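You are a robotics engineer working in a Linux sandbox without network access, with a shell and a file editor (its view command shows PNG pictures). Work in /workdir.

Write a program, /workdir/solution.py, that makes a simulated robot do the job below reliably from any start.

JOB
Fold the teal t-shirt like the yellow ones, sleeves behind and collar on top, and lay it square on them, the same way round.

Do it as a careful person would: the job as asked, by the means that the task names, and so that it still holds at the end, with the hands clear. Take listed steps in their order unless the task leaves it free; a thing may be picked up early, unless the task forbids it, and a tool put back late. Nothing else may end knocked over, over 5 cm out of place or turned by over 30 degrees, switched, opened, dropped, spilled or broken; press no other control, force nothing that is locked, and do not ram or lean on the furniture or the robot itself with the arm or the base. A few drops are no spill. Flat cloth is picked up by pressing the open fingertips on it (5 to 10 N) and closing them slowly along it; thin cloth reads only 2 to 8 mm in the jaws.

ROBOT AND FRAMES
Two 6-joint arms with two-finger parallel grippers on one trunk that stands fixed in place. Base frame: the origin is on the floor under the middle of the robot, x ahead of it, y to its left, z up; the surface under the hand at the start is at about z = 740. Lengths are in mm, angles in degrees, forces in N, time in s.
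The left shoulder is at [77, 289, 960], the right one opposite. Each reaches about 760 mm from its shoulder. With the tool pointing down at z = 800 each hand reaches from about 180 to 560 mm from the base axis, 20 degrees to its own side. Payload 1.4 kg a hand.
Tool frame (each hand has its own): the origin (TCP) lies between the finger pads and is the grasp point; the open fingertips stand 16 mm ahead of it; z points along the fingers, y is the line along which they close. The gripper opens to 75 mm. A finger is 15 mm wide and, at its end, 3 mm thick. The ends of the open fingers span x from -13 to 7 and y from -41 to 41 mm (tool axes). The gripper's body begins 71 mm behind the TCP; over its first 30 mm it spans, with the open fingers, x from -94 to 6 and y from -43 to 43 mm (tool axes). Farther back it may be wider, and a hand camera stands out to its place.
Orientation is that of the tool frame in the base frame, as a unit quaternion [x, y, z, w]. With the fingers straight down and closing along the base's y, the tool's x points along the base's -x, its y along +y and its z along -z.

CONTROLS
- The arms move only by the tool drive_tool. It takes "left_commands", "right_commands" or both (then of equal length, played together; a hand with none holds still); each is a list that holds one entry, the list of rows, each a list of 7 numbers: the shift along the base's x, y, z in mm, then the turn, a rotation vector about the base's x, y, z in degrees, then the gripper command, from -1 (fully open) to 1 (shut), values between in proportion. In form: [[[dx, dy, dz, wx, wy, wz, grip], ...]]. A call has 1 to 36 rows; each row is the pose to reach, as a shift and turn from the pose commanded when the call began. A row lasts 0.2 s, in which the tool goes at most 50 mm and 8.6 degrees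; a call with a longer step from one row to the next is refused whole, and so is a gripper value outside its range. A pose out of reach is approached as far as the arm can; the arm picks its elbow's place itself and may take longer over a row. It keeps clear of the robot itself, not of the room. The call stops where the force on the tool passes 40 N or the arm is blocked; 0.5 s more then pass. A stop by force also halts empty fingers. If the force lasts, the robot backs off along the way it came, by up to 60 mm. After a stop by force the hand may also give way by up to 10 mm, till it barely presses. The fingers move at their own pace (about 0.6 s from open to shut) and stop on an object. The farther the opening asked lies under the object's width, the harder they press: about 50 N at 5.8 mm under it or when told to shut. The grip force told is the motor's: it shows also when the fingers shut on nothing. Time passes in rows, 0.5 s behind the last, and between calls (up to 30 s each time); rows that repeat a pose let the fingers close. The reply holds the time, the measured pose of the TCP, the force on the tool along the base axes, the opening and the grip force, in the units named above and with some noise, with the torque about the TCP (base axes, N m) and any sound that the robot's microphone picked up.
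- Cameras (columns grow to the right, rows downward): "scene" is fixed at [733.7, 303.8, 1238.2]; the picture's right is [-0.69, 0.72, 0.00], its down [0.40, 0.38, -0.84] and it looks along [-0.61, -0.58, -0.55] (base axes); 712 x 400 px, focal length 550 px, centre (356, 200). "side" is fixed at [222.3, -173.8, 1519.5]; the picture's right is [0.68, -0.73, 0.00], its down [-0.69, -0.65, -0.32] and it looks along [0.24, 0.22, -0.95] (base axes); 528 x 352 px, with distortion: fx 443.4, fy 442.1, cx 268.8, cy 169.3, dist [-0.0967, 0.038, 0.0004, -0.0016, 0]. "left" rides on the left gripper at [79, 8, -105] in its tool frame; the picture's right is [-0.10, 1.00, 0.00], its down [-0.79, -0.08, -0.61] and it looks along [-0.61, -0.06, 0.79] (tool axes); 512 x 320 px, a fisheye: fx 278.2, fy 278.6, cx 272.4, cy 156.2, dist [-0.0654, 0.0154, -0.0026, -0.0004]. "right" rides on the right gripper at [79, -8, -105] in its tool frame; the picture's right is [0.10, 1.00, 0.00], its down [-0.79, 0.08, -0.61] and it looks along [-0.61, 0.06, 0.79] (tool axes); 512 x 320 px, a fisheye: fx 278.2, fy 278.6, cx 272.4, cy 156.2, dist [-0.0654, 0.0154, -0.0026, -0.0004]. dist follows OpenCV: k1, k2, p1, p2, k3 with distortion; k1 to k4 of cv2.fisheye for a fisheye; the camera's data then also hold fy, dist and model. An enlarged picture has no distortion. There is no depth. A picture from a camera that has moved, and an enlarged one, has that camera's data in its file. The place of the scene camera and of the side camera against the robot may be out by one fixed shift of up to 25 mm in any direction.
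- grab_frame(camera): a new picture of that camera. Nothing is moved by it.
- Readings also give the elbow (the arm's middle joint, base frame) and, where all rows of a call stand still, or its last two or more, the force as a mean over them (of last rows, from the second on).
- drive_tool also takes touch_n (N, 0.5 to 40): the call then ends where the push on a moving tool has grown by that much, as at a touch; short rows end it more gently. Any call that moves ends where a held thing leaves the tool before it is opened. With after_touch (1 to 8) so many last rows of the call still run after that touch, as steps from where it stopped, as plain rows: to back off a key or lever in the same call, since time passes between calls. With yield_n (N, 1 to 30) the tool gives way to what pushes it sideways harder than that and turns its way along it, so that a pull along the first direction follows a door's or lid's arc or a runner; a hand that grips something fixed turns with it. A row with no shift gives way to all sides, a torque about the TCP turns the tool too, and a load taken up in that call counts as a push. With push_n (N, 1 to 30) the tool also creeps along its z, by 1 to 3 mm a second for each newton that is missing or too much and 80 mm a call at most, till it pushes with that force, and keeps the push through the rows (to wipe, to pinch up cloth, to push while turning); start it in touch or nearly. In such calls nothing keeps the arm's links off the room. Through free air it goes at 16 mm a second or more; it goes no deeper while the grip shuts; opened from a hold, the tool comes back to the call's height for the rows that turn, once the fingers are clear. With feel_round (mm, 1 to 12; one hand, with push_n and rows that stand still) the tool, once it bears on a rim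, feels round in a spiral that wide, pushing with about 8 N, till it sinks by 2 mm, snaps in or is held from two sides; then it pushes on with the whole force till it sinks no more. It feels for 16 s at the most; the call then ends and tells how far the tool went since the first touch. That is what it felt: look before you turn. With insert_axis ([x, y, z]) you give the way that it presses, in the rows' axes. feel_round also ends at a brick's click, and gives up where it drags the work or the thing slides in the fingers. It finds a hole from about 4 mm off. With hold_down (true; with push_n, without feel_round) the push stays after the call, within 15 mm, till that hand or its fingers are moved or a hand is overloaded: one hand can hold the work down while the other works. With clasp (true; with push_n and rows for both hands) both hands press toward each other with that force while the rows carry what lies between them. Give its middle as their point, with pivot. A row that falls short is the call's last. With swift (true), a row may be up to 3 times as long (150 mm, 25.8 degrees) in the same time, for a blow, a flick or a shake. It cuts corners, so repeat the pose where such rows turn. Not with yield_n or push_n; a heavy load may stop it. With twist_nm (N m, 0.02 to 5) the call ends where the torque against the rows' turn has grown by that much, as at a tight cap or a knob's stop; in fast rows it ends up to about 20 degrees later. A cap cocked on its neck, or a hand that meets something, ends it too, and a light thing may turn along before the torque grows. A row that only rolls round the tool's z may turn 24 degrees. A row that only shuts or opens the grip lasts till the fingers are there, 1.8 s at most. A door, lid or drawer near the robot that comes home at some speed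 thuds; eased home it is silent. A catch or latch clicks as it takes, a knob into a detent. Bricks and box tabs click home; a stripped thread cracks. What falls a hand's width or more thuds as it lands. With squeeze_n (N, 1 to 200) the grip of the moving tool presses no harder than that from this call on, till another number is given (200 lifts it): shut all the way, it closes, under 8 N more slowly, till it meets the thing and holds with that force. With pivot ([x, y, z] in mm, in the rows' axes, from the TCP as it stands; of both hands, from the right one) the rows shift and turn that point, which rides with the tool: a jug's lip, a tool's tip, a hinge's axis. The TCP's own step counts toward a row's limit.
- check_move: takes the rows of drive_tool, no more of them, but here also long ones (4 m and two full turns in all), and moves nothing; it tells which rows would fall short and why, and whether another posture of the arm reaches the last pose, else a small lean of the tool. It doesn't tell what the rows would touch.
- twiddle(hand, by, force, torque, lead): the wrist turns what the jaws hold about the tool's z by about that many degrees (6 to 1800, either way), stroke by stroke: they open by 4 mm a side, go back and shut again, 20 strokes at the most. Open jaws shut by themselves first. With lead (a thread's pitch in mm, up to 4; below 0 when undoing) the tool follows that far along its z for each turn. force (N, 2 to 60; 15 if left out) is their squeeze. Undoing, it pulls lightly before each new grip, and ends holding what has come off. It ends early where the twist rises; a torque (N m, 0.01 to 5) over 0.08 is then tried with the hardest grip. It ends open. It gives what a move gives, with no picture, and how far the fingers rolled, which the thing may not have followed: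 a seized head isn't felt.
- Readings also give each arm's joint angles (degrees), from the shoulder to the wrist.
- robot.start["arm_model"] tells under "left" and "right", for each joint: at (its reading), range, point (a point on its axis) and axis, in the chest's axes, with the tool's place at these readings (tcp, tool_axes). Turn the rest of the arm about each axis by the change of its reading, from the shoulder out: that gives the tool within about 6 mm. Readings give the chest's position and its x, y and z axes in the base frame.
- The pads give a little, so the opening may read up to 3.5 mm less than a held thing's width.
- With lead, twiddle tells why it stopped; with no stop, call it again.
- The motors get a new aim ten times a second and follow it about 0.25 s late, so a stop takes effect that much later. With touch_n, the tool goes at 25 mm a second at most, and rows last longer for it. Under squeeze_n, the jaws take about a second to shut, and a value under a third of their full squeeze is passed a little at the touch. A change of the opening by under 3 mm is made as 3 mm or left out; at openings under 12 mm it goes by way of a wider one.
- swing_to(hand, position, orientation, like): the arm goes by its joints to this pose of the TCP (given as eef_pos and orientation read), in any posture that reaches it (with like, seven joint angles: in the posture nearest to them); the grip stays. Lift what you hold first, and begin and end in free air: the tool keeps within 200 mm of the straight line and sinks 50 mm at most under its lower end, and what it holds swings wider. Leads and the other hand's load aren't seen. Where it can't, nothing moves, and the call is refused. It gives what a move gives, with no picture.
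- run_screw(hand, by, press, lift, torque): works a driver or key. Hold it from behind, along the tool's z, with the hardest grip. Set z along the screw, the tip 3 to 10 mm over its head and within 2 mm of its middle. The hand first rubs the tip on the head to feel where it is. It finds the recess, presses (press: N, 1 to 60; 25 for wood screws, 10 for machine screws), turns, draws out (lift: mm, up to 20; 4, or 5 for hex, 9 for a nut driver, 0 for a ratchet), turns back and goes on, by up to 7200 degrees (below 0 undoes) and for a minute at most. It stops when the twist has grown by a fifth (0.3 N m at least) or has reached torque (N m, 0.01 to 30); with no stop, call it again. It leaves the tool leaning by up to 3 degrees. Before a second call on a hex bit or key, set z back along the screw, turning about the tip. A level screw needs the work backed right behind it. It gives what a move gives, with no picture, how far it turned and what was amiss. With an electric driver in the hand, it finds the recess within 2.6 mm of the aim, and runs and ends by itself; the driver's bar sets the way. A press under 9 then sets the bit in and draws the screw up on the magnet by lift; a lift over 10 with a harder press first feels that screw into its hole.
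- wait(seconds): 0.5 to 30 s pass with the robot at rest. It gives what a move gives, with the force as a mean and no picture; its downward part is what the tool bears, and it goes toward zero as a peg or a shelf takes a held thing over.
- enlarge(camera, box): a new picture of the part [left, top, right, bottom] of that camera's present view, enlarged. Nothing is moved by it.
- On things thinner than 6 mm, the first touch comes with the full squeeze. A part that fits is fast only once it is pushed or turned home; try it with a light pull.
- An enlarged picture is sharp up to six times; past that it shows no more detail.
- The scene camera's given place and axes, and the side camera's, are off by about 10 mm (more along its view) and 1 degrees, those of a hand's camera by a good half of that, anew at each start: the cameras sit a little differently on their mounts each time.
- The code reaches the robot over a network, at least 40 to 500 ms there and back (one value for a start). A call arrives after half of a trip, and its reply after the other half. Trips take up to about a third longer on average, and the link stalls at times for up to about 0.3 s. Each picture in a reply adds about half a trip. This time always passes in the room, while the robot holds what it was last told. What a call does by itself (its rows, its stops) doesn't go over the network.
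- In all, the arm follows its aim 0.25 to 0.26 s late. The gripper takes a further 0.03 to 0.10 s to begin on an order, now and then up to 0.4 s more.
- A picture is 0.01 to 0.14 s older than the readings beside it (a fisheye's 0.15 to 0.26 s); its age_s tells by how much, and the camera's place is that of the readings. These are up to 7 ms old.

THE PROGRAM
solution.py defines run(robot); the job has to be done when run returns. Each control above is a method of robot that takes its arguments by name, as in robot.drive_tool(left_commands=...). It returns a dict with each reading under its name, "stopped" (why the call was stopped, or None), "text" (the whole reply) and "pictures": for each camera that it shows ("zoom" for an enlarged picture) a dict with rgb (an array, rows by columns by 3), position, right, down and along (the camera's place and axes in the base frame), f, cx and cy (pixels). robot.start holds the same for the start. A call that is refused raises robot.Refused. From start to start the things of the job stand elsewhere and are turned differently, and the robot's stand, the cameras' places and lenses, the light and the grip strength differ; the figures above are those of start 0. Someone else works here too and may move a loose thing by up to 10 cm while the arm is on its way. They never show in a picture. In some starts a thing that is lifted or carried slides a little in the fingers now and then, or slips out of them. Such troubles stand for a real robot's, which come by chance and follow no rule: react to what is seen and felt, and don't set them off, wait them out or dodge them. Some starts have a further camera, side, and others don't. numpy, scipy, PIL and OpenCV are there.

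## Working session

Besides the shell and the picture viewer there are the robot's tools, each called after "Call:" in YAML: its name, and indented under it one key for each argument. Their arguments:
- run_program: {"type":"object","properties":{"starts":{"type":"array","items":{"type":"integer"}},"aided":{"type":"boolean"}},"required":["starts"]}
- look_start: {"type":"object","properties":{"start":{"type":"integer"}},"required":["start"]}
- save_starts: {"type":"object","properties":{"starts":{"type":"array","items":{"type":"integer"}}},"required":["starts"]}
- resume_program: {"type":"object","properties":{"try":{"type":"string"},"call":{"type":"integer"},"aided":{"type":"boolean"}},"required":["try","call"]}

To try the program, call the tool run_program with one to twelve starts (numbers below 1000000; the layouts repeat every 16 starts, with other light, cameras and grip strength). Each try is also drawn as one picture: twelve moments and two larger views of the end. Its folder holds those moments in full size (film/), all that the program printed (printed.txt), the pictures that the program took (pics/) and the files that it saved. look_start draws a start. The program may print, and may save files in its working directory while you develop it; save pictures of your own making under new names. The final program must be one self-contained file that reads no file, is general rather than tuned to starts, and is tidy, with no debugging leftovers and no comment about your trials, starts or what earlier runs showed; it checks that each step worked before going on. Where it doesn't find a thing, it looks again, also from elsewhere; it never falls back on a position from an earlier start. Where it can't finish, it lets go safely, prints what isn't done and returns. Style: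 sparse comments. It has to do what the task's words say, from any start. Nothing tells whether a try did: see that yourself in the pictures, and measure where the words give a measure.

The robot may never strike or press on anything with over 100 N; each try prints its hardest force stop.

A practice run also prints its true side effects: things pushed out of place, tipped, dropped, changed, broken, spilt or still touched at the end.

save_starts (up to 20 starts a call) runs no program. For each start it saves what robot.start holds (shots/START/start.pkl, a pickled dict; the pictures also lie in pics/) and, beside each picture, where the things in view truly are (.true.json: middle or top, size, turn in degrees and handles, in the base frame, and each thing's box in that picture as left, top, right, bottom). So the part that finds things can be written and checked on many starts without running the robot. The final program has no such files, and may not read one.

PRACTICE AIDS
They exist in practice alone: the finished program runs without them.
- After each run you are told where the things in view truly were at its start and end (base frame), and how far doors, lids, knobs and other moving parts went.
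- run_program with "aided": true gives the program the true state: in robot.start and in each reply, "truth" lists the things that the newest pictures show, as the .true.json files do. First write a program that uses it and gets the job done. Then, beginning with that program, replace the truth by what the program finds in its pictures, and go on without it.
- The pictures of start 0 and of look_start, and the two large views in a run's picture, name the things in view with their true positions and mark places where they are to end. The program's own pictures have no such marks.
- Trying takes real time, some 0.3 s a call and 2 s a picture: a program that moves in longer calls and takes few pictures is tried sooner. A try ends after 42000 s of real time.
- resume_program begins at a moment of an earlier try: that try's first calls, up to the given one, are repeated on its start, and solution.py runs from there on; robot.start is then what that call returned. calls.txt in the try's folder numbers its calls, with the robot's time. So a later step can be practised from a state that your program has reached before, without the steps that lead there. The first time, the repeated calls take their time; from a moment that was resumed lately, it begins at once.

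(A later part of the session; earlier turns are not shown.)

View /tmp/m_scene.png

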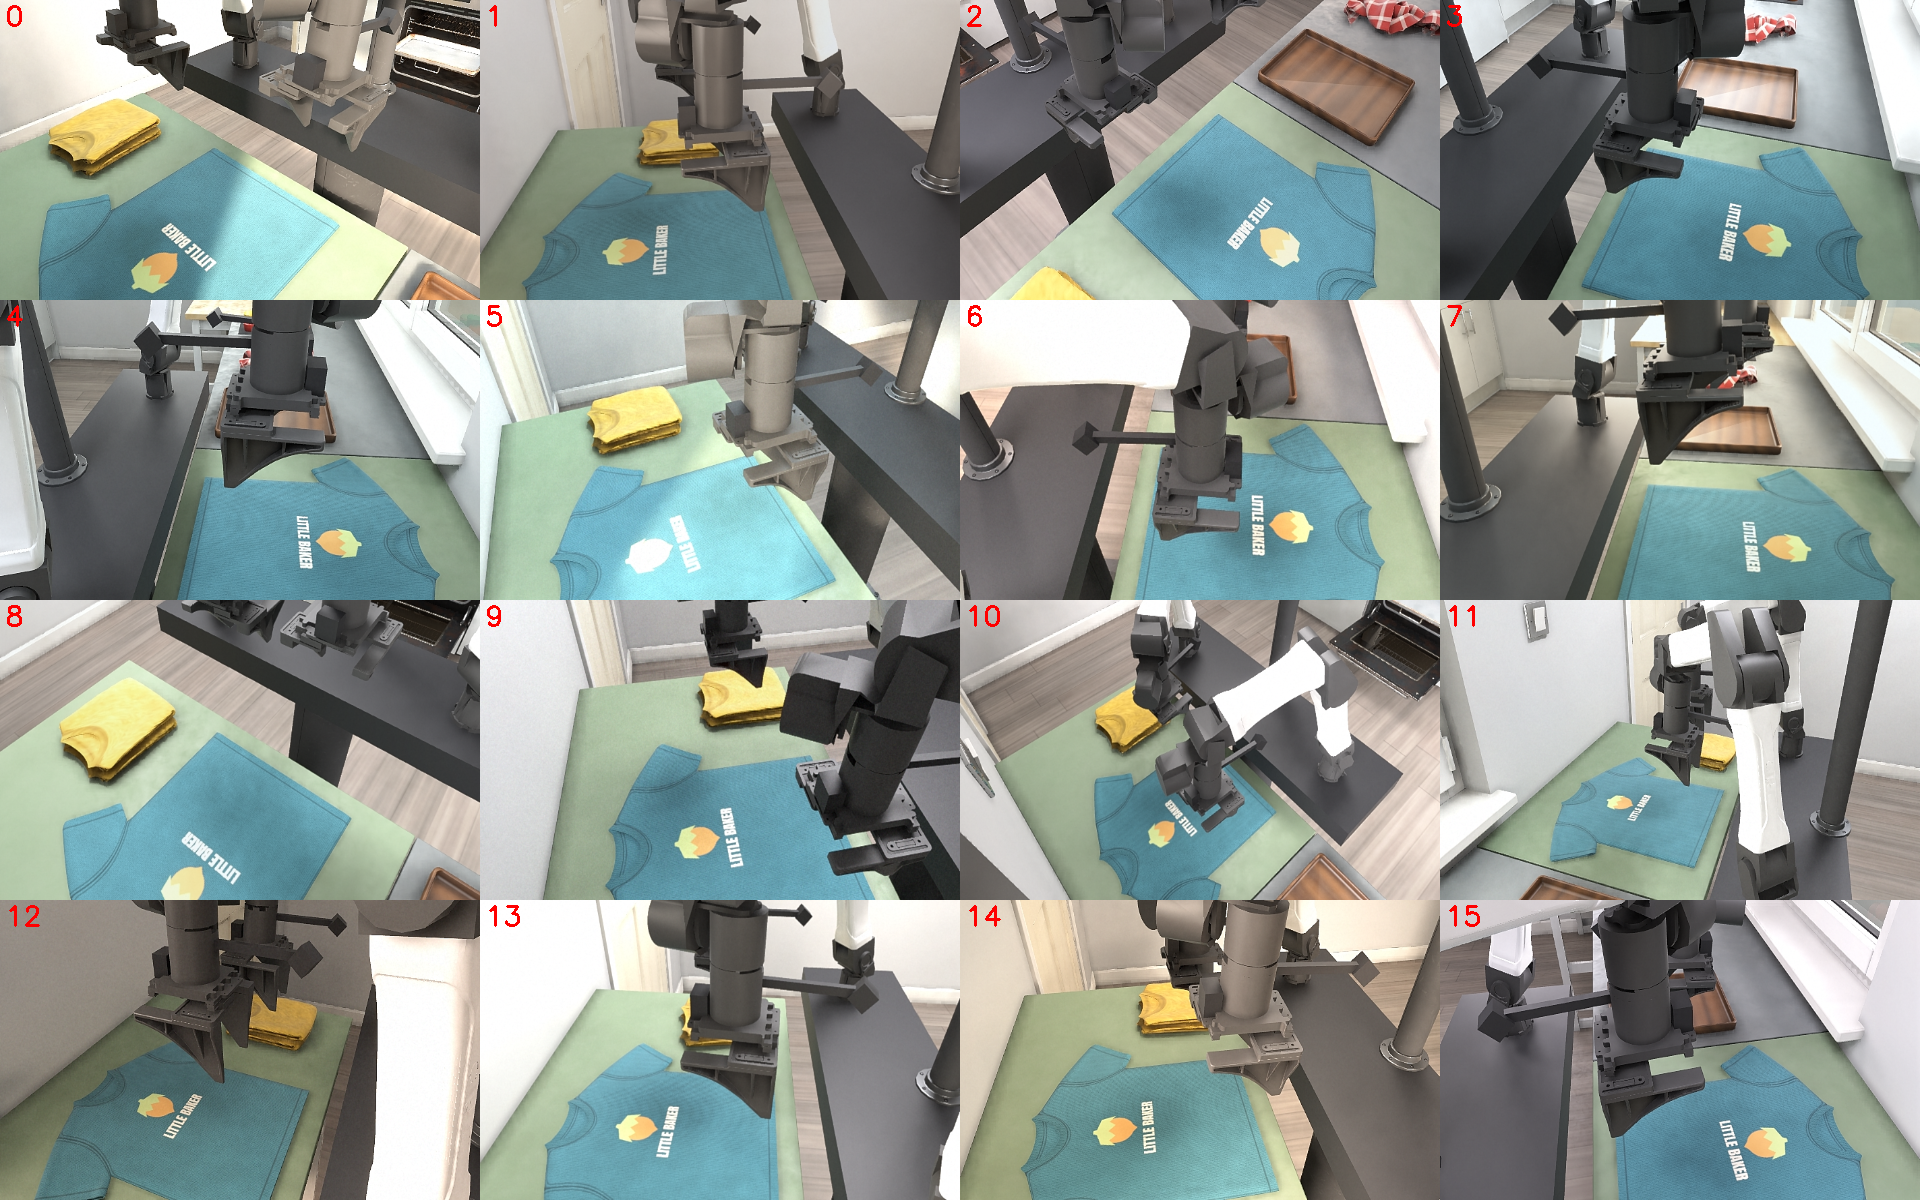

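View /tmp/m_side.png

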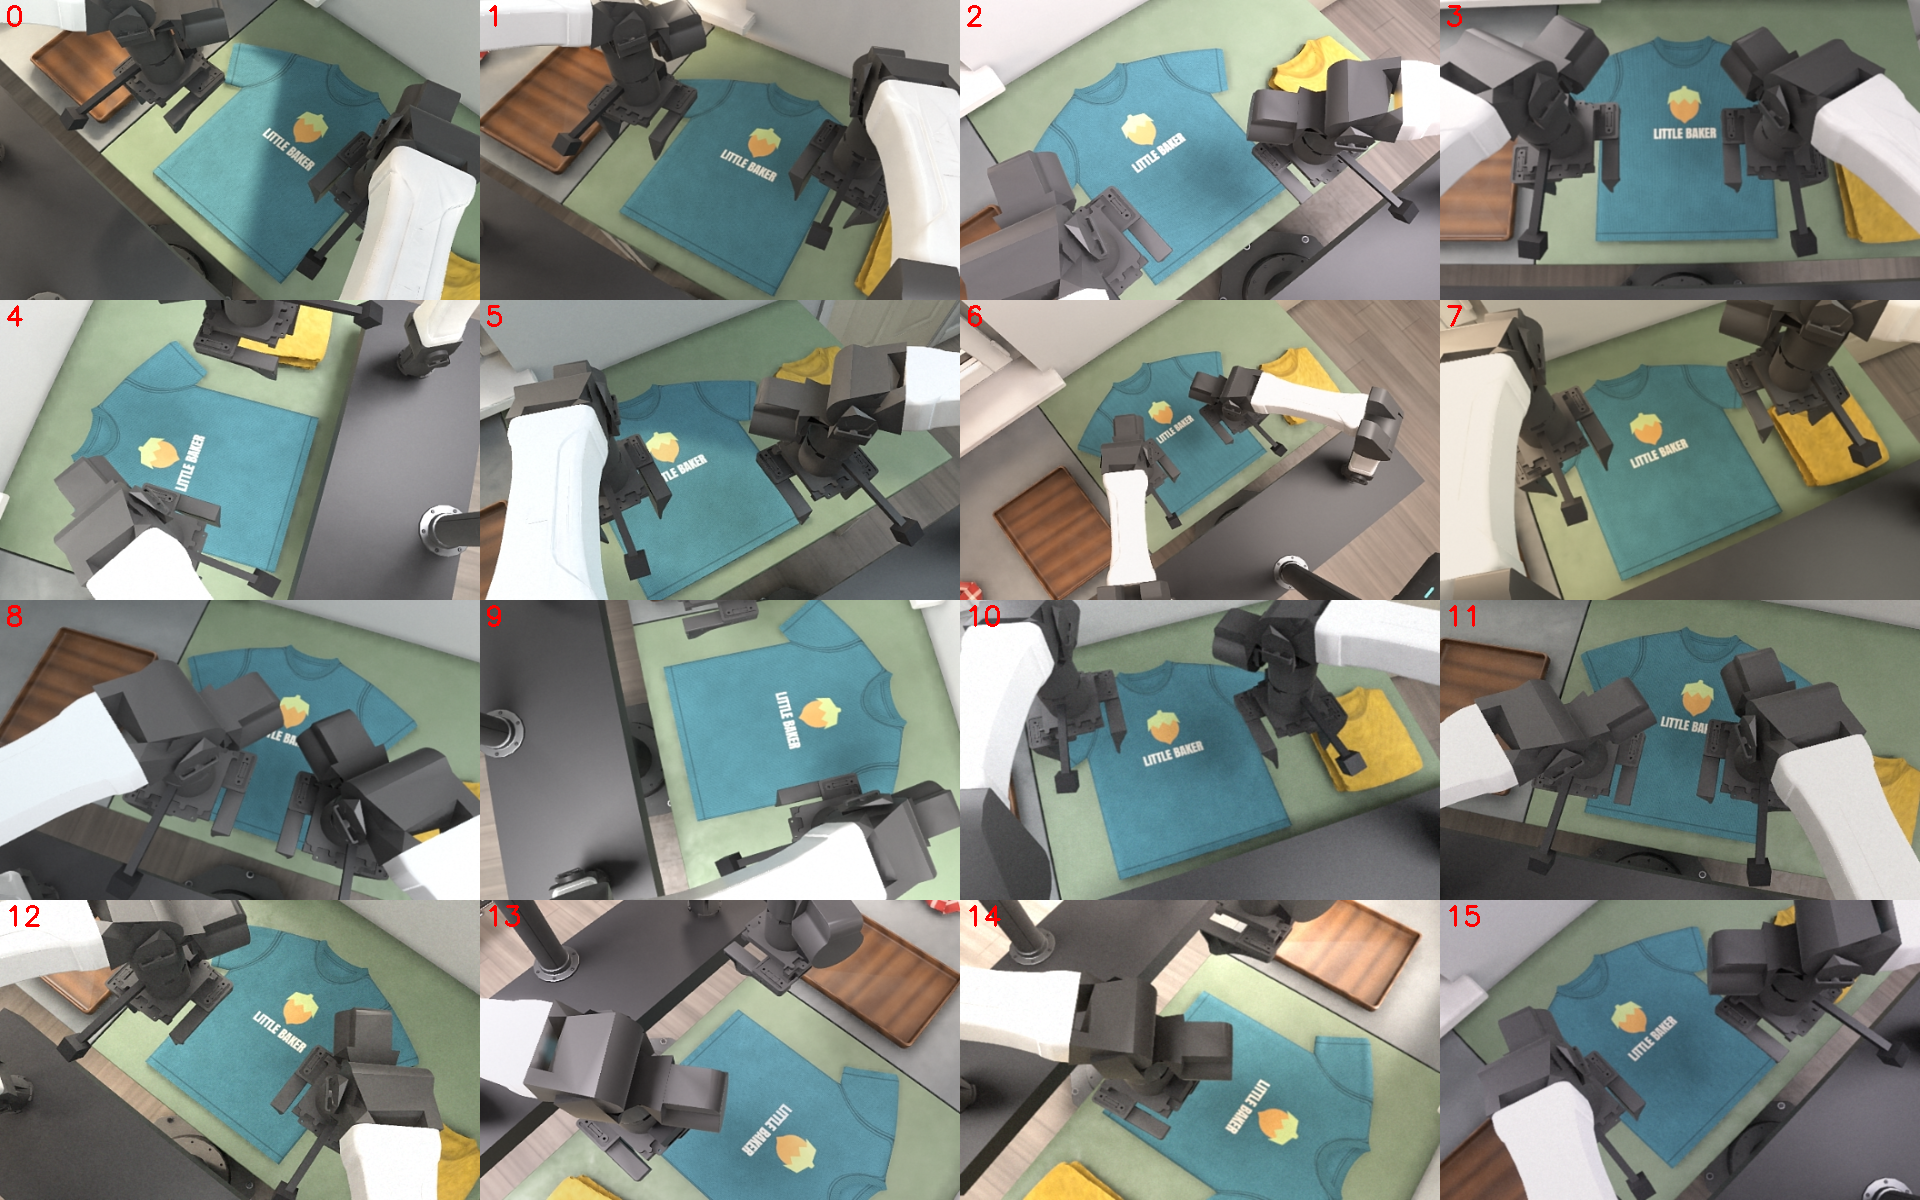

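```bash
mkdir -p /workdir/dev && cd /workdir/dev && cat > kin.py <<'E'
import numpy as np, pickle
from scipy.spatial.transform import Rotation as Rot
class Arm:
    def __init__(s, m, chest):
        keep=[0,1,3,4,5,6]
        s.at=np.array(m['at'])[keep]; s.rng=np.array(m['range'])[keep]
        s.pt=np.array(m['point'])[keep]+chest; s.ax=np.array(m['axis'])[keep]
        s.ax/=np.linalg.norm(s.ax,axis=1)[:,None]
        s.tcp=np.array(m['tcp'])+chest; s.R=Rot.from_matrix(np.array(m['tool_axes']).T).as_matrix()
    def fk(s,q):
        R=np.eye(3); t=np.zeros(3); P=[];A=[]
        for i in range(6):
            P.append(R@s.pt[i]+t); A.append(R@s.ax[i])
            r=Rot.from_rotvec(s.ax[i]*np.radians(q[i]-s.at[i])).as_matrix()
            t=t+R@(s.pt[i]-r@s.pt[i]); R=R@r
        return R@s.tcp+t,R@s.R,np.array(P),np.array(A)
    def ik(s,p,R,q=None,it=60):
        q=s.at.copy() if q is None else q.copy()
        for _ in range(it):
            pp,RR,P,A=s.fk(q)
            e=np.r_[p-pp,200*Rot.from_matrix(R@RR.T).as_rotvec()]
            if np.linalg.norm(e)<0.2: break
            J=np.vstack([np.cross(A,pp-P).T,200*A.T])
            d=np.degrees(np.linalg.solve(J.T@J+100*np.eye(6),J.T@e))
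            d*=min(1,20/np.abs(d).max())
            q=np.clip(q+d,s.rng[:,0],s.rng[:,1])
        return q,np.linalg.norm(e)
def arms(i=0):
    s=pickle.load(open(f'/workdir/shots/{i}/start.pkl','rb'))
    return {h:Arm(s['arm_model'][h],np.array(s['chest position'])) for h in('left','right')}
DOWN=np.diag([-1.,1,-1])
def ori(yaw=0,tilt=0,roll=0):
    return (Rot.from_euler('z',yaw,degrees=True)*Rot.from_euler('y',-tilt,degrees=True)).as_matrix()@DOWN@Rot.from_euler('z',roll,degrees=True).as_matrix()
if __name__=='__main__':
    a=arms()['left']
    for z in (755,850,950,1050,1150,1250):
        out=[]
        for tilt in(-30,-15,0,15,30,45,60,75,90):
            ok=[];q=None
            for r in range(100,820,10):
                q,e=a.ik(np.array([60+r,300,z]),ori(0,tilt))
                if e<1 and q[2]>8: ok.append(r)
            out.append(f'{tilt}:{(min(ok),max(ok)) if ok else None}')
        print(z,*out)
E
python3 kin.py
python3 - <<'E'
import cv2, numpy as np
a=cv2.imread('/workdir/shots/8/pics/000_scene.png')[100:270,70:290]
b=cv2.imread('/workdir/shots/5/pics/000_scene.png')[80:250,110:330]
c=cv2.imread('/workdir/shots/3/pics/000_scene.png')[230:400,492:712]
d=cv2.imread('/workdir/shots/10/pics/000_side.png')[70:240,308:528]
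cv2.imwrite('/tmp/a.png',cv2.resize(np.vstack([np.hstack([a,b]),np.hstack([c,d])]),None,fx=3,fy=3,interpolation=cv2.INTER_CUBIC))
E
```

```text
755 -30:(100, 350) -15:(100, 420) 0:(100, 490) 15:(120, 550) 30:(190, 610) 45:(250, 670) 60:(320, 720) 75:(460, 740) 90:(580, 750)
850 -30:(100, 310) -15:(100, 400) 0:(100, 470) 15:(100, 540) 30:(100, 600) 45:(140, 660) 60:(280, 720) 75:(340, 750) 90:(530, 770)
950 -30:(100, 170) -15:(100, 300) 0:(100, 410) 15:(100, 500) 30:(100, 570) 45:(100, 640) 60:(160, 700) 75:(220, 740) 90:(340, 770)
1050 -30:None -15:None 0:None 15:(120, 410) 30:(100, 500) 45:(100, 580) 60:(100, 660) 75:(150, 720) 90:(220, 760)
1150 -30:None -15:None 0:None 15:None 30:(210, 360) 45:(110, 490) 60:(100, 580) 75:(100, 660) 90:(130, 720)
1250 -30:None -15:None 0:None 15:None 30:None 45:None 60:(130, 460) 75:(100, 570) 90:(100, 650)
```

View /tmp/a.png

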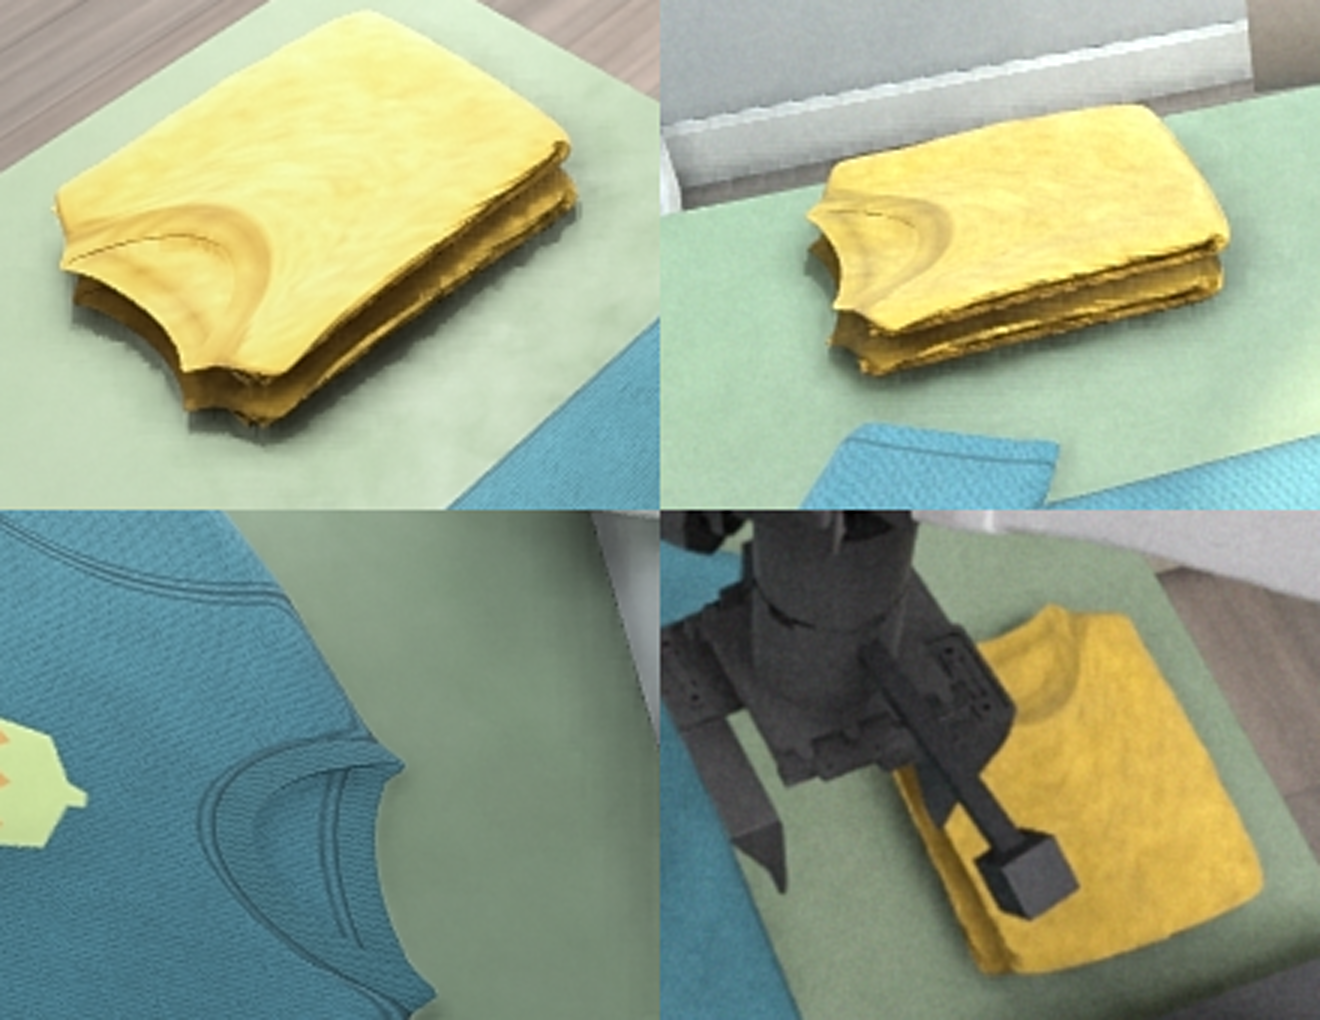

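```bash
cd /workdir/dev && cat > lib0.py <<'E'
import numpy as np, cv2, time, json
from scipy.spatial.transform import Rotation as Rot, Slerp
DOWN=np.diag([-1.,1,-1])
def ori(yaw=0,tilt=0,roll=0):
    return Rot.from_matrix((Rot.from_euler('z',yaw,degrees=True)*Rot.from_euler('y',-tilt,degrees=True)).as_matrix()@DOWN@Rot.from_euler('z',roll,degrees=True).as_matrix())
HS=('left','right')
class Bot:
    def __init__(s,robot):
        s.r=robot; s.st=robot.start; s.grip={h:(-1. if s.st[h+'_gripper_width']>40 else 1.) for h in HS}; s.t0=time.time(); s.n=0
    def pos(s,h): return np.array(s.st[h+'_eef_pos'])
    def rot(s,h): return Rot.from_quat(s.st[h+'_orientation'])
    def log(s,tag):
        print(f"[{s.n}] {tag} t={s.st['t']} real={time.time()-s.t0:.0f} stop={s.st['stopped']}", *[f"\n     {h} {s.st[h+'_eef_pos']} F={s.st[h+'_contact_force']} w={s.st[h+'_gripper_width']} g={s.st[h+'_grip_force']}" for h in HS],flush=True)
    def rows(s,rows,tag='',**kw):
        s.st=s.r.drive_tool(**{h+'_commands':[[[float(x) for x in r] for r in v]] for h,v in rows.items()},**kw); s.n+=1
        for h,v in rows.items(): s.grip[h]=v[-1][6]
        s.log(tag); return s.st
    def path(s,goals,step=30,tag='',**kw):
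        """goals: hand -> list of (pos, rot or None)"""
        k=len(next(iter(goals.values()))); cur={h:(s.pos(h),s.rot(h)) for h in goals}; seq={h:[cur[h]] for h in goals}
        for i in range(k):
            nx={h:(np.array(goals[h][i][0],float),goals[h][i][1] if goals[h][i][1] is not None else cur[h][1]) for h in goals}
            n=max(1,int(np.ceil(max(max(np.linalg.norm(nx[h][0]-cur[h][0])/step,np.degrees((nx[h][1]*cur[h][1].inv()).magnitude())/8) for h in goals))))
            for h in goals:
                d=(nx[h][1]*cur[h][1].inv()).as_rotvec()
                for j in range(1,n+1): seq[h].append((cur[h][0]+(nx[h][0]-cur[h][0])*j/n,Rot.from_rotvec(d*j/n)*cur[h][1]))
            cur=nx
        N=len(next(iter(seq.values())))
        for a in range(0,N-1,36):
            s.rows({h:[[*(p-seq[h][a][0]),*(R*seq[h][a][1].inv()).as_rotvec(degrees=True),s.grip[h]] for p,R in seq[h][a+1:a+37]] for h in goals},tag,**kw)
    def go(s,step=45,tag='go',**g): s.path({h:[v] for h,v in g.items()},step,tag)
    def shot(s,*cams):
        out=[]
        for c in cams:
            r=s.r.grab_frame(camera=c); s.n+=1; out.append(r['pictures'][c])
            for t in r.get('truth',[]):
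                if 'teal' in t['name']: print('   truth',{k:v for k,v in t.items() if k not in('box','name')})
        return out
E
cat > e1.py <<'E'
def run(robot):
    b=Bot(robot)
    b.go(left=([230,400,950],ori(30,0)),right=([230,-400,950],ori(-30,0)))
    print(b.st['text']); print(list(b.st['pictures']))
    b.shot('side','scene')
    b.go(left=([275,80,800],ori()),right=([275,-110,800],ori()))
    b.go(left=([275,80,780],ori()),right=([275,-110,780],ori()))
    for h in HS:
        b.rows({h:[[0,0,-5*i,0,0,0,-1] for i in range(1,9)]},'touch',touch_n=5); print(b.st['text'])
        b.shot(h)
        b.rows({h:[[0,0,0,0,0,0,g] for g in [-1,-1,-1,*np.linspace(-1,1,10),1]]},'pinch',push_n=7); print(b.st['text'])
        b.shot(h)
    b.go(left=([275,80,850],None),right=([275,-110,850],None),step=25)
    b.shot('scene','left')
    b.go(left=([350,80,1000],ori(0,30)),right=([350,-110,1000],ori(0,30)),step=25)
    b.shot('scene','side')
    b.go(left=([450,80,1250],ori(0,80)),right=([450,-110,1250],ori(0,80)),step=25)
    b.shot('scene','side','left')
E
cat lib0.py e1.py > ../solution.py
```

```text
(no output)
```

Call:
run_program:
  starts: [1]
  aided: true

```text
start 1: the program ran to its end; ended at 35 s after 23 calls; force stops 0; side effects: baking shirt is still touched; picture: runs/003_start1/film.png
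truly, at the start (base frame, mm): teal t-shirt middle [474.0, -15.0, 742.0], its own corners (two of the hem, then the upper outer ends) [[243.0, 152.0, 742.0], [243.0, -181.0, 742.0], [589.0, -267.0, 743.0], [589.0, 237.0, 743.0]], the middle of its top edge [677.0, -15.0, 742.0], 100% lying open; folded yellow t-shirt middle [423.0, -389.0, 771.0], turned -90.0 degrees; folded yellow t-shirt middle [433.0, -386.0, 750.0], turned -93.0 degrees; wooden tray middle [403.0, 425.0, 752.0], turned -90.0 degrees
truly, at the end (base frame, mm): teal t-shirt middle [476.0, -25.0, 1104.0], its own corners (two of the hem, then the upper outer ends) [[467.0, 80.0, 1184.0], [454.0, -130.0, 1190.0], [436.0, -155.0, 1002.0], [482.0, 123.0, 953.0]], the middle of its top edge [450.0, -55.0, 913.0], 14% lying open
0, 743.0]], 'top_z': 850.0, 'own_corners': [[234.0, 81.0, 798.0], [236.0, -127.0, 809.0], [526.0, -265.0, 742.0], [556.0, 236.0, 743.0]], 'lies_open': 0.88, 'neck': [631.0, -20.0, 742.0]}
   truth {'centre': [437.0, -9.0, 765.0], 'corners': [[234.0, 81.0, 798.0], [515.0, -272.0, 743.0], [644.0, -75.0, 743.0], [546.0, 244.0, 743.0]], 'top_z': 850.0, 'own_corners': [[234.0, 81.0, 798.0], [236.0, -127.0, 809.0], [526.0, -265.0, 742.0], [556.0, 236.0, 743.0]], 'lies_open': 0.88, 'neck': [631.0, -20.0, 742.0]}
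[17] go t=29.0 real=600 stop=None 
     left [345.5, 72.3, 997.6] F=[-0.2, -3.0, -2.7] w=4.8 g=57.9 
     right [348.3, -105.6, 999.1] F=[-0.1, 2.5, -3.8] w=3.7 g=54.3
   truth {'centre': [408.0, -18.0, 852.0], 'corners': [[308.0, -125.0, 979.0], [474.0, -195.0, 741.0], [460.0, 209.0, 741.0], [431.0, 203.0, 750.0]], 'top_z': 1019.0, 'own_corners': [[323.0, 80.0, 937.0], [317.0, -128.0, 961.0], [372.0, -166.0, 741.0], [460.0, 209.0, 741.0]], 'lies_open': 0.46, 'neck': [527.0, -48.0, 742.0]}
   truth {'centre': [408.0, -18.0, 853.0], 'corners': [[308.0, -125.0, 979.0], [474.0, -195.0, 742.0], [460.0, 209.0, 741.0], [431.0, 202.0, 750.0]], 'top_z': 1019.0, 'own_corners': [[323.0, 80.0, 937.0], [317.0, -128.0, 961.0], [372.0, -166.0, 741.0], [460.0, 209.0, 741.0]], 'lies_open': 0.46, 'neck': [527.0, -48.0, 742.0]}
[20] go t=33.3 real=718 stop=None 
     left [448.3, 77.0, 1232.8] F=[0.4, -4.6, -3.0] w=4.8 g=57.9 
     right [445.7, -108.2, 1232.8] F=[0.2, 2.8, -3.8] w=3.7 g=53.7
   truth {'centre': [477.0, -25.0, 1103.0], 'corners': [[430.0, -156.0, 1014.0], [520.0, -183.0, 994.0], [542.0, 112.0, 953.0], [447.0, 119.0, 1226.0]], 'top_z': 1269.0, 'own_corners': [[468.0, 80.0, 1183.0], [454.0, -130.0, 1188.0], [441.0, -159.0, 1001.0], [481.0, 116.0, 952.0]], 'lies_open': 0.14, 'neck': [452.0, -55.0, 911.0]}
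   truth {'centre': [475.0, -25.0, 1103.0], 'corners': [[426.0, -150.0, 1015.0], [510.0, -190.0, 995.0], [541.0, 112.0, 954.0], [448.0, 119.0, 1227.0]], 'top_z': 1270.0, 'own_corners': [[467.0, 80.0, 1184.0], [454.0, -130.0, 1189.0], [436.0, -155.0, 1002.0], [483.0, 125.0, 953.0]], 'lies_open': 0.14, 'neck': [450.0, -55.0, 912.0]}
   truth {'centre': [475.0, -24.0, 1104.0], 'corners': [[427.0, -151.0, 1015.0], [513.0, -188.0, 995.0], [533.0, 119.0, 953.0], [447.0, 119.0, 1228.0]], 'top_z': 1270.0, 'own_corners': [[466.0, 80.0, 1184.0], [454.0, -130.0, 1189.0], [437.0, -155.0, 1002.0], [473.0, 120.0, 953.0]], 'lies_open': 0.14, 'neck': [451.0, -55.0, 913.0]}
```

```bash
cd /workdir; cat runs/003_start1/printed.txt | cut -c1-260 | head -150; cat runs/003_start1/calls.txt | cut -c1-200; ls runs/003_start1 runs/003_start1/*/
```

```text
[1] go t=2.2 real=6 stop=None 
     left [228.7, 397.2, 950.3] F=[-1.2, -0.5, -1.0] w=75.0 g=0.0 
     right [233.4, -397.3, 950.3] F=[3.4, -2.4, 0.9] w=75.0 g=0.0
t: 2.2
left_eef_pos: [228.7, 397.2, 950.3]
left_orientation: [-0.274, 0.962, 0.006, -0.004]
left_contact_force: [-1.2, -0.5, -1.0]
left_ft_torque: [-0.07, -0.01, 0.07]
left_gripper_width: 75.0
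left_grip_force: 0.0
left_joint angles: [-29.7, -6.6, 0.0, 117.6, 69.3, 90.8, 2.1]
left_elbow: [50.8, 295.2, 1222.0]
right_eef_pos: [233.4, -397.3, 950.3]
right_orientation: [0.271, 0.963, 0.001, -0.006]
right_contact_force: [3.4, -2.4, 0.9]
right_ft_torque: [0.1, 0.0, -0.1]
right_gripper_width: 75.0
right_grip_force: 0.0
right_joint angles: [-29.6, -5.3, 0.0, 116.5, 69.5, 90.0, 1.7]
right_elbow: [56.0, -298.1, 1223.0]
left joints allow a turn about the tool's z of: [120.0, -130.0]
right joints allow a turn about the tool's z of: [130.0, -120.0]
chest position: [-0.1, -0.0, 960.1]
chest axes: [[1.0, 0.0, 0.0001], [0.0, 1.0, 0.0], [-0.0001, 0.0, 1.0]]
[]
   truth {'centre': [474.0, -15.0, 742.0], 'corners': [[243.0, 152.0, 742.0], [243.0, -181.0, 742.0], [589.0, -267.0, 743.0], [589.0, 237.0, 743.0]], 'top_z': 748.0, 'own_corners': [[243.0, 152.0, 742.0], [243.0, -181.0, 742.0], [589.0, -267.0, 743.0], [589.0,
   truth {'centre': [474.0, -15.0, 742.0], 'corners': [[243.0, 152.0, 742.0], [243.0, -181.0, 742.0], [589.0, -267.0, 743.0], [589.0, 237.0, 743.0]], 'top_z': 748.0, 'own_corners': [[243.0, 152.0, 742.0], [243.0, -181.0, 742.0], [589.0, -267.0, 743.0], [589.0,
[4] go t=5.7 real=16 stop=None 
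     left [271.5, 90.8, 801.8] F=[-2.4, 2.0, -0.1] w=75.0 g=0.0 
     right [265.7, -119.1, 802.4] F=[-3.4, -1.7, 1.0] w=75.0 g=0.0
[5] go t=6.8 real=18 stop=None 
     left [273.8, 80.2, 780.6] F=[-3.2, 4.2, 0.4] w=75.0 g=0.1 
     right [272.7, -111.9, 780.3] F=[-2.1, -2.8, 0.1] w=75.0 g=0.0
[6] touch t=9.2 real=47 stop=stopped in row 8 (left hand): the force on the tool changed by as much as was asked; the commanded pose now lies on the row's line, as far along as the tool got 
     left [279.4, 73.5, 759.5] F=[0.4, 0.8, 3.5] w=75.0 g=0.1 
     right [275.9, -109.2, 779.7] F=[-1.0, -0.6, 0.2] w=75.0 g=0.1
t: 9.2
left_eef_pos: [279.4, 73.5, 759.5]
left_orientation: [-0.004, 1.0, -0.004, -0.001]
left_contact_force: [0.4, 0.8, 3.5]
left_ft_torque: [0.11, -0.03, -0.06]
left_gripper_width: 75.0
left_grip_force: 0.1
left_joint angles: [40.5, 34.2, 0.0, 114.7, 31.0, 89.6, 40.9]
left_elbow: [188.1, 191.1, 1177.8]
right_eef_pos: [275.9, -109.2, 779.7]
right_orientation: [0.004, 1.0, 0.002, 0.003]
right_contact_force: [-1.0, -0.6, 0.2]
right_ft_torque: [0.06, -0.01, 0.01]
right_gripper_width: 75.0
right_grip_force: 0.1
right_joint angles: [36.2, 26.9, 0.0, 120.9, 31.9, 90.0, 36.7]
right_elbow: [172.0, -218.1, 1194.8]
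left joints allow a turn about the tool's z of: [170.0, -70.0]
chest position: [0.0, -0.0, 960.1]
chest axes: [[1.0, 0.0, 0.0], [0.0, 1.0, 0.0], [0.0, 0.0, 1.0]]
stopped in row 8 (left hand): the force on the tool changed by as much as was asked; the commanded pose now lies on the row's line, as far along as the tool got
   truth {'centre': [474.0, -15.0, 742.0], 'corners': [[243.0, 151.0, 742.0], [243.0, -181.0, 742.0], [589.0, -267.0, 743.0], [589.0, 237.0, 743.0]], 'top_z': 747.0, 'own_corners': [[243.0, 151.0, 742.0], [243.0, -181.0, 742.0], [589.0, -267.0, 743.0], [589.0,
[8] pinch t=14.3 real=177 stop=None 
     left [280.0, 72.4, 758.4] F=[-2.9, 4.4, 10.3] w=4.8 g=57.7 
     right [275.9, -109.2, 779.7] F=[-0.2, -0.1, -0.7] w=75.0 g=0.1
t: 14.3
left_eef_pos: [280.0, 72.4, 758.4]
left_orientation: [-0.004, 1.0, -0.004, 0.0]
left_contact_force: [-2.9, 4.4, 10.3]
left_mean force: [-1.52, 2.67, 8.4]
left_ft_torque: [-0.01, -0.08, 0.01]
left_gripper_width: 4.8
left_grip_force: 57.7
left_joint angles: [40.5, 34.5, 0.0, 114.6, 30.6, 89.6, 41.0]
left_elbow: [188.9, 190.1, 1178.1]
right_eef_pos: [275.9, -109.2, 779.7]
right_orientation: [0.004, 1.0, 0.002, 0.003]
right_contact_force: [-0.2, -0.1, -0.7]
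right_mean force: [-0.12, -0.32, 0.03]
right_ft_torque: [-0.01, 0.01, -0.03]
right_gripper_width: 75.0
right_grip_force: 0.1
right_joint angles: [36.2, 26.9, 0.0, 120.9, 31.9, 90.0, 36.7]
right_elbow: [172.0, -218.1, 1194.8]
left joints allow a turn about the tool's z of: [170.0, -70.0]
chest position: [-0.1, -0.0, 960.1]
chest axes: [[1.0, 0.0, 0.0001], [0.0, 1.0, 0.0], [-0.0001, 0.0, 1.0]]
   truth {'centre': [464.0, -5.0, 743.0], 'corners': [[222.0, -142.0, 742.0], [549.0, -266.0, 743.0], [687.0, 39.0, 742.0], [246.0, 112.0, 742.0]], 'top_z': 767.0, 'own_corners': [[246.0, 112.0, 742.0], [222.0, -142.0, 742.0], [559.0, -259.0, 742.0], [580.0, 2
[10] touch t=17.5 real=275 stop=stopped in row 8 (right hand): the force on the tool changed by as much as was asked; the commanded pose now lies on the row's line, as far along as the tool got 
     left [280.2, 72.6, 759.1] F=[0.7, 0.1, 3.5] w=4.8 g=57.8 
     right [279.4, -106.2, 758.3] F=[1.0, 0.3, 2.8] w=74.8 g=0.0
t: 17.5
left_eef_pos: [280.2, 72.6, 759.1]
left_orientation: [-0.005, 1.0, -0.004, -0.001]
left_contact_force: [0.7, 0.1, 3.5]
left_ft_torque: [-0.05, -0.07, -0.01]
left_gripper_width: 4.8
left_grip_force: 57.8
left_joint angles: [40.4, 34.4, 0.0, 114.5, 30.8, 89.5, 40.9]
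left_elbow: [188.9, 190.1, 1178.1]
right_eef_pos: [279.4, -106.2, 758.3]
right_orientation: [0.004, 1.0, 0.006, 0.006]
right_contact_force: [1.0, 0.3, 2.8]
right_ft_torque: [0.22, -0.08, -0.05]
right_gripper_width: 74.8
right_grip_force: 0.0
right_joint angles: [36.2, 30.6, 0.0, 121.4, 27.0, 89.9, 36.7]
right_elbow: [185.1, -209.1, 1187.0]
right joints allow a turn about the tool's z of: [80.0, -30.0]
chest position: [-0.1, -0.0, 960.1]
chest axes: [[1.0, 0.0, 0.0001], [0.0, 1.0, 0.0], [-0.0001, 0.0, 1.0]]
stopped in row 8 (right hand): the force on the tool changed by as much as was asked; the commanded pose now lies on the row's line, as far along as the tool got
   truth {'centre': [464.0, -5.0, 743.0], 'corners': [[222.0, -142.0, 743.0], [549.0, -266.0, 743.0], [687.0, 39.0, 742.0], [246.0, 112.0, 742.0]], 'top_z': 767.0, 'own_corners': [[246.0, 112.0, 742.0], [222.0, -142.0, 743.0], [559.0, -259.0, 742.0], [580.0, 2
[12] pinch t=23.2 real=440 stop=None 
     left [280.8, 68.3, 759.4] F=[-0.2, -0.3, 1.2] w=4.8 g=58.0 
     right [282.6, -96.0, 757.0] F=[-2.5, -1.8, 9.2] w=4.0 g=54.5
t: 23.2
left_eef_pos: [280.8, 68.3, 759.4]
left_orientation: [-0.006, 1.0, -0.016, -0.002]
left_contact_force: [-0.2, -0.3, 1.2]
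left_mean force: [0.08, -0.06, 1.37]
left_ft_torque: [0.02, -0.01, -0.03]
left_gripper_width: 4.8
left_grip_force: 58.0
left_joint angles: [40.4, 34.3, 0.0, 114.5, 30.2, 88.5, 41.1]
left_elbow: [187.9, 189.9, 1178.0]
right_eef_pos: [282.6, -96.0, 757.0]
right_orientation: [0.004, 0.999, 0.031, 0.01]
right_contact_force: [-2.5, -1.8, 9.2]
right_mean force: [-1.93, -1.57, 8.53]
right_ft_torque: [0.06, -0.05, 0.08]
right_gripper_width: 4.0
right_grip_force: 54.5
right_joint angles: [36.3, 30.9, 0.0, 121.2, 24.9, 87.9, 36.8]
right_elbow: [185.0, -207.9, 1187.1]
right joints allow a turn about the tool's z of: [80.0, -30.0]
chest position: [-0.1, -0.0, 960.1]
chest axes: [[1.0, 0.0, 0.0001], [0.0, 1.0, 0.0], [-0.0001, 0.0, 1.0]]
   truth {'centre': [460.0, -8.0, 743.0], 'corners': [[245.0, 106.0, 742.0], [544.0, -267.0, 743.0], [676.0, -71.0, 742.0], [564.0, 244.0, 743.0]], 'top_z': 770.0, 'own_corners': [[245.0, 106.0, 742.0], [241.0, -120.0, 742.0], [555.0, -260.0, 742.0], [575.0, 2
[14] go t=25.5 real=507 stop=None 
     left [279.5, 71.5, 842.1] F=[-0.4, -1.6, -2.0] w=4.8 g=58.2 
     right [277.3, -103.6, 830.2] F=[-1.1, 2.3, -3.4] w=3.7 g=54.8
   truth {'centre': [437.0, -9.0, 765.0], 'corners': [[234.0, 81.0, 798.0], [515.0, -272.0, 743.0], [644.0, -75.0, 743.0], [546.0, 244.0, 743.0]], 'top_z': 850.0, 'own_corners': [[234.0, 81.0, 798.0], [236.0, -127.0, 809.0], [526.0, -265.0, 742.0], [556.0, 236
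   truth {'centre': [437.0, -9.0, 765.0], 'corners': [[234.0, 81.0, 798.0], [515.0, -272.0, 743.0], [644.0, -75.0, 743.0], [546.0, 244.0, 743.0]], 'top_z': 850.0, 'own_corners': [[234.0, 81.0, 798.0], [236.0, -127.0, 809.0], [526.0, -265.0, 742.0], [556.0, 236
[17] go t=29.0 real=600 stop=None 
     left [345.5, 72.3, 997.6] F=[-0.2, -3.0, -2.7] w=4.8 g=57.9 
     right [348.3, -105.6, 999.1] F=[-0.1, 2.5, -3.8] w=3.7 g=54.3
   truth {'centre': [408.0, -18.0, 852.0], 'corners': [[308.0, -125.0, 979.0], [474.0, -195.0, 741.0], [460.0, 209.0, 741.0], [431.0, 203.0, 750.0]], 'top_z': 1019.0, 'own_corners': [[323.0, 80.0, 937.0], [317.0, -128.0, 961.0], [372.0, -166.0, 741.0], [460.0,
   truth {'centre': [408.0, -18.0, 853.0], 'corners': [[308.0, -125.0, 979.0], [474.0, -195.0, 742.0], [460.0, 209.0, 741.0], [431.0, 202.0, 750.0]], 'top_z': 1019.0, 'own_corners': [[323.0, 80.0, 937.0], [317.0, -128.0, 961.0], [372.0, -166.0, 741.0], [460.0,
[20] go t=33.3 real=718 stop=None 
     left [448.3, 77.0, 1232.8] F=[0.4, -4.6, -3.0] w=4.8 g=57.9 
     right [445.7, -108.2, 1232.8] F=[0.2, 2.8, -3.8] w=3.7 g=53.7
   truth {'centre': [477.0, -25.0, 1103.0], 'corners': [[430.0, -156.0, 1014.0], [520.0, -183.0, 994.0], [542.0, 112.0, 953.0], [447.0, 119.0, 1226.0]], 'top_z': 1269.0, 'own_corners': [[468.0, 80.0, 1183.0], [454.0, -130.0, 1188.0], [441.0, -159.0, 1001.0], [
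   truth {'centre': [475.0, -25.0, 1103.0], 'corners': [[426.0, -150.0, 1015.0], [510.0, -190.0, 995.0], [541.0, 112.0, 954.0], [448.0, 119.0, 1227.0]], 'top_z': 1270.0, 'own_corners': [[467.0, 80.0, 1184.0], [454.0, -130.0, 1189.0], [436.0, -155.0, 1002.0], [
1 2.2 s drive_tool
2 2.5 s grab_frame
3 3.0 s grab_frame
4 5.7 s drive_tool
5 6.8 s drive_tool
6 9.2 s drive_tool
7 9.6 s grab_frame
8 14.3 s drive_tool
9 14.7 s grab_frame
10 17.5 s drive_tool
11 18.0 s grab_frame
12 23.2 s drive_tool
13 23.6 s grab_frame
14 25.5 s drive_tool
15 25.8 s grab_frame
16 26.4 s grab_frame
17 29.0 s drive_tool
18 29.4 s grab_frame
19 30.0 s grab_frame
20 33.3 s drive_tool
21 33.6 s grab_frame
22 34.2 s grab_frame
23 34.8 s grab_frame
runs/003_start1:
calls.txt
film
film.png
pics
printed.txt
solution.py

runs/003_start1/film/:
00_0s.png
01_3s.png
02_3s.png
03_9s.png
04_14s.png
05_23s.png
06_23s.png
07_26s.png
08_29s.png
09_34s.png
10_34s.png
11_35s.png

runs/003_start1/pics/:
000_left.json
000_left.png
000_right.json
000_right.png
000_scene.json
000_scene.png
000_side.json
000_side.png
002_side.json
002_side.png
003_scene.json
003_scene.png
008_left.json
008_left.png
011_left.json
011_left.png
013_right.json
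013_right.png
016_right.json
016_right.png
018_scene.json
018_scene.png
019_left.json
019_left.png
021_scene.json
021_scene.png
022_side.json
022_side.png
024_scene.json
024_scene.png
025_side.json
025_side.png
026_left.json
026_left.png
```

View /workdir/runs/003_start1/film.png

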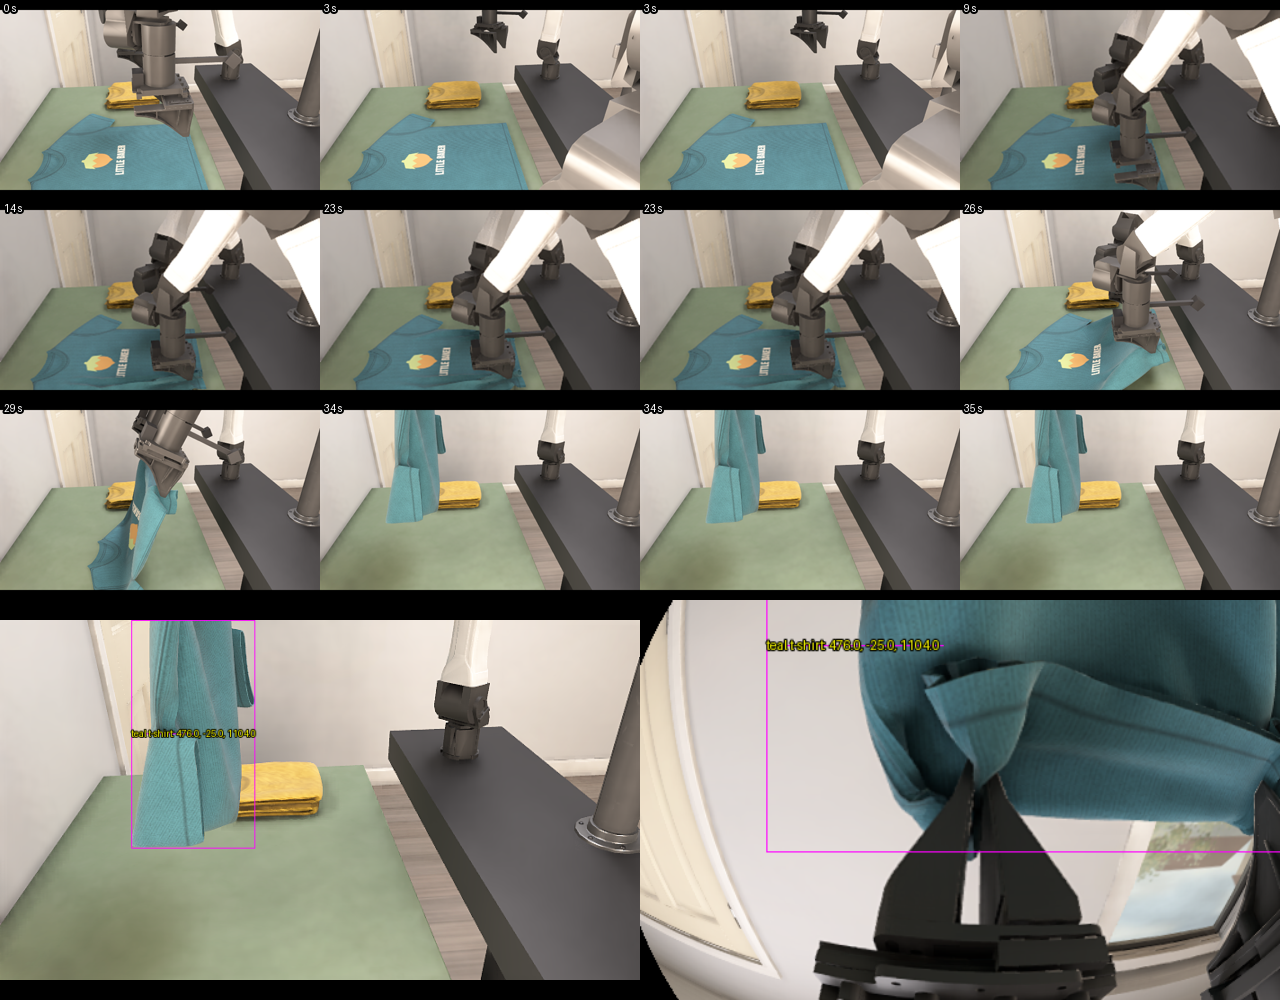

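```bash
cd /workdir; which gcc g++ cc clang tcc rustc go; python3 -m pip list 2>/dev/null | head -50; free -g; lscpu | grep -E 'Model name|Flags' | cut -c1-600
cat > dev/mont.py <<'E'
import sys,cv2,numpy as np,os
out=sys.argv[1]; cols=int(sys.argv[2]); W=int(sys.argv[3]); ims=[]
for f in sys.argv[4:]:
    im=cv2.imread(f); h=int(W*0.64); s=min(W/im.shape[1],h/im.shape[0]); im=cv2.resize(im,None,fx=s,fy=s,interpolation=cv2.INTER_CUBIC if s>1 else cv2.INTER_AREA)
    c=np.zeros((h,W,3),np.uint8); c[:im.shape[0],:im.shape[1]]=im[:h,:W]; cv2.putText(c,os.path.basename(f)[:-4],(4,16),0,0.55,(0,0,255),2); ims.append(c)
while len(ims)%cols: ims.append(ims[0]*0)
cv2.imwrite(out,np.vstack([np.hstack(ims[i:i+cols]) for i in range(0,len(ims),cols)]))
E
cd runs/003_start1/pics; python3 /workdir/dev/mont.py /tmp/a.png 3 640 002_side.png 008_left.png 011_left.png 013_right.png 016_right.png 018_scene.png 019_left.png 021_scene.png 022_side.png 024_scene.png 025_side.png ../film/04_14s.png
```

```text
               total        used        free      shared  buff/cache   available
Mem:               3           0           3           0           0           3
Swap:              0           0           0which: no gcc in (/usr/local/sbin:/usr/local/bin:/usr/sbin:/usr/bin:/sbin:/bin)
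which: no g++ in (/usr/local/sbin:/usr/local/bin:/usr/sbin:/usr/bin:/sbin:/bin)
which: no cc in (/usr/local/sbin:/usr/local/bin:/usr/sbin:/usr/bin:/sbin:/bin)
which: no clang in (/usr/local/sbin:/usr/local/bin:/usr/sbin:/usr/bin:/sbin:/bin)
which: no tcc in (/usr/local/sbin:/usr/local/bin:/usr/sbin:/usr/bin:/sbin:/bin)
which: no rustc in (/usr/local/sbin:/usr/local/bin:/usr/sbin:/usr/bin:/sbin:/bin)
which: no go in (/usr/local/sbin:/usr/local/bin:/usr/sbin:/usr/bin:/sbin:/bin)
bash: lscpu: command not found
```

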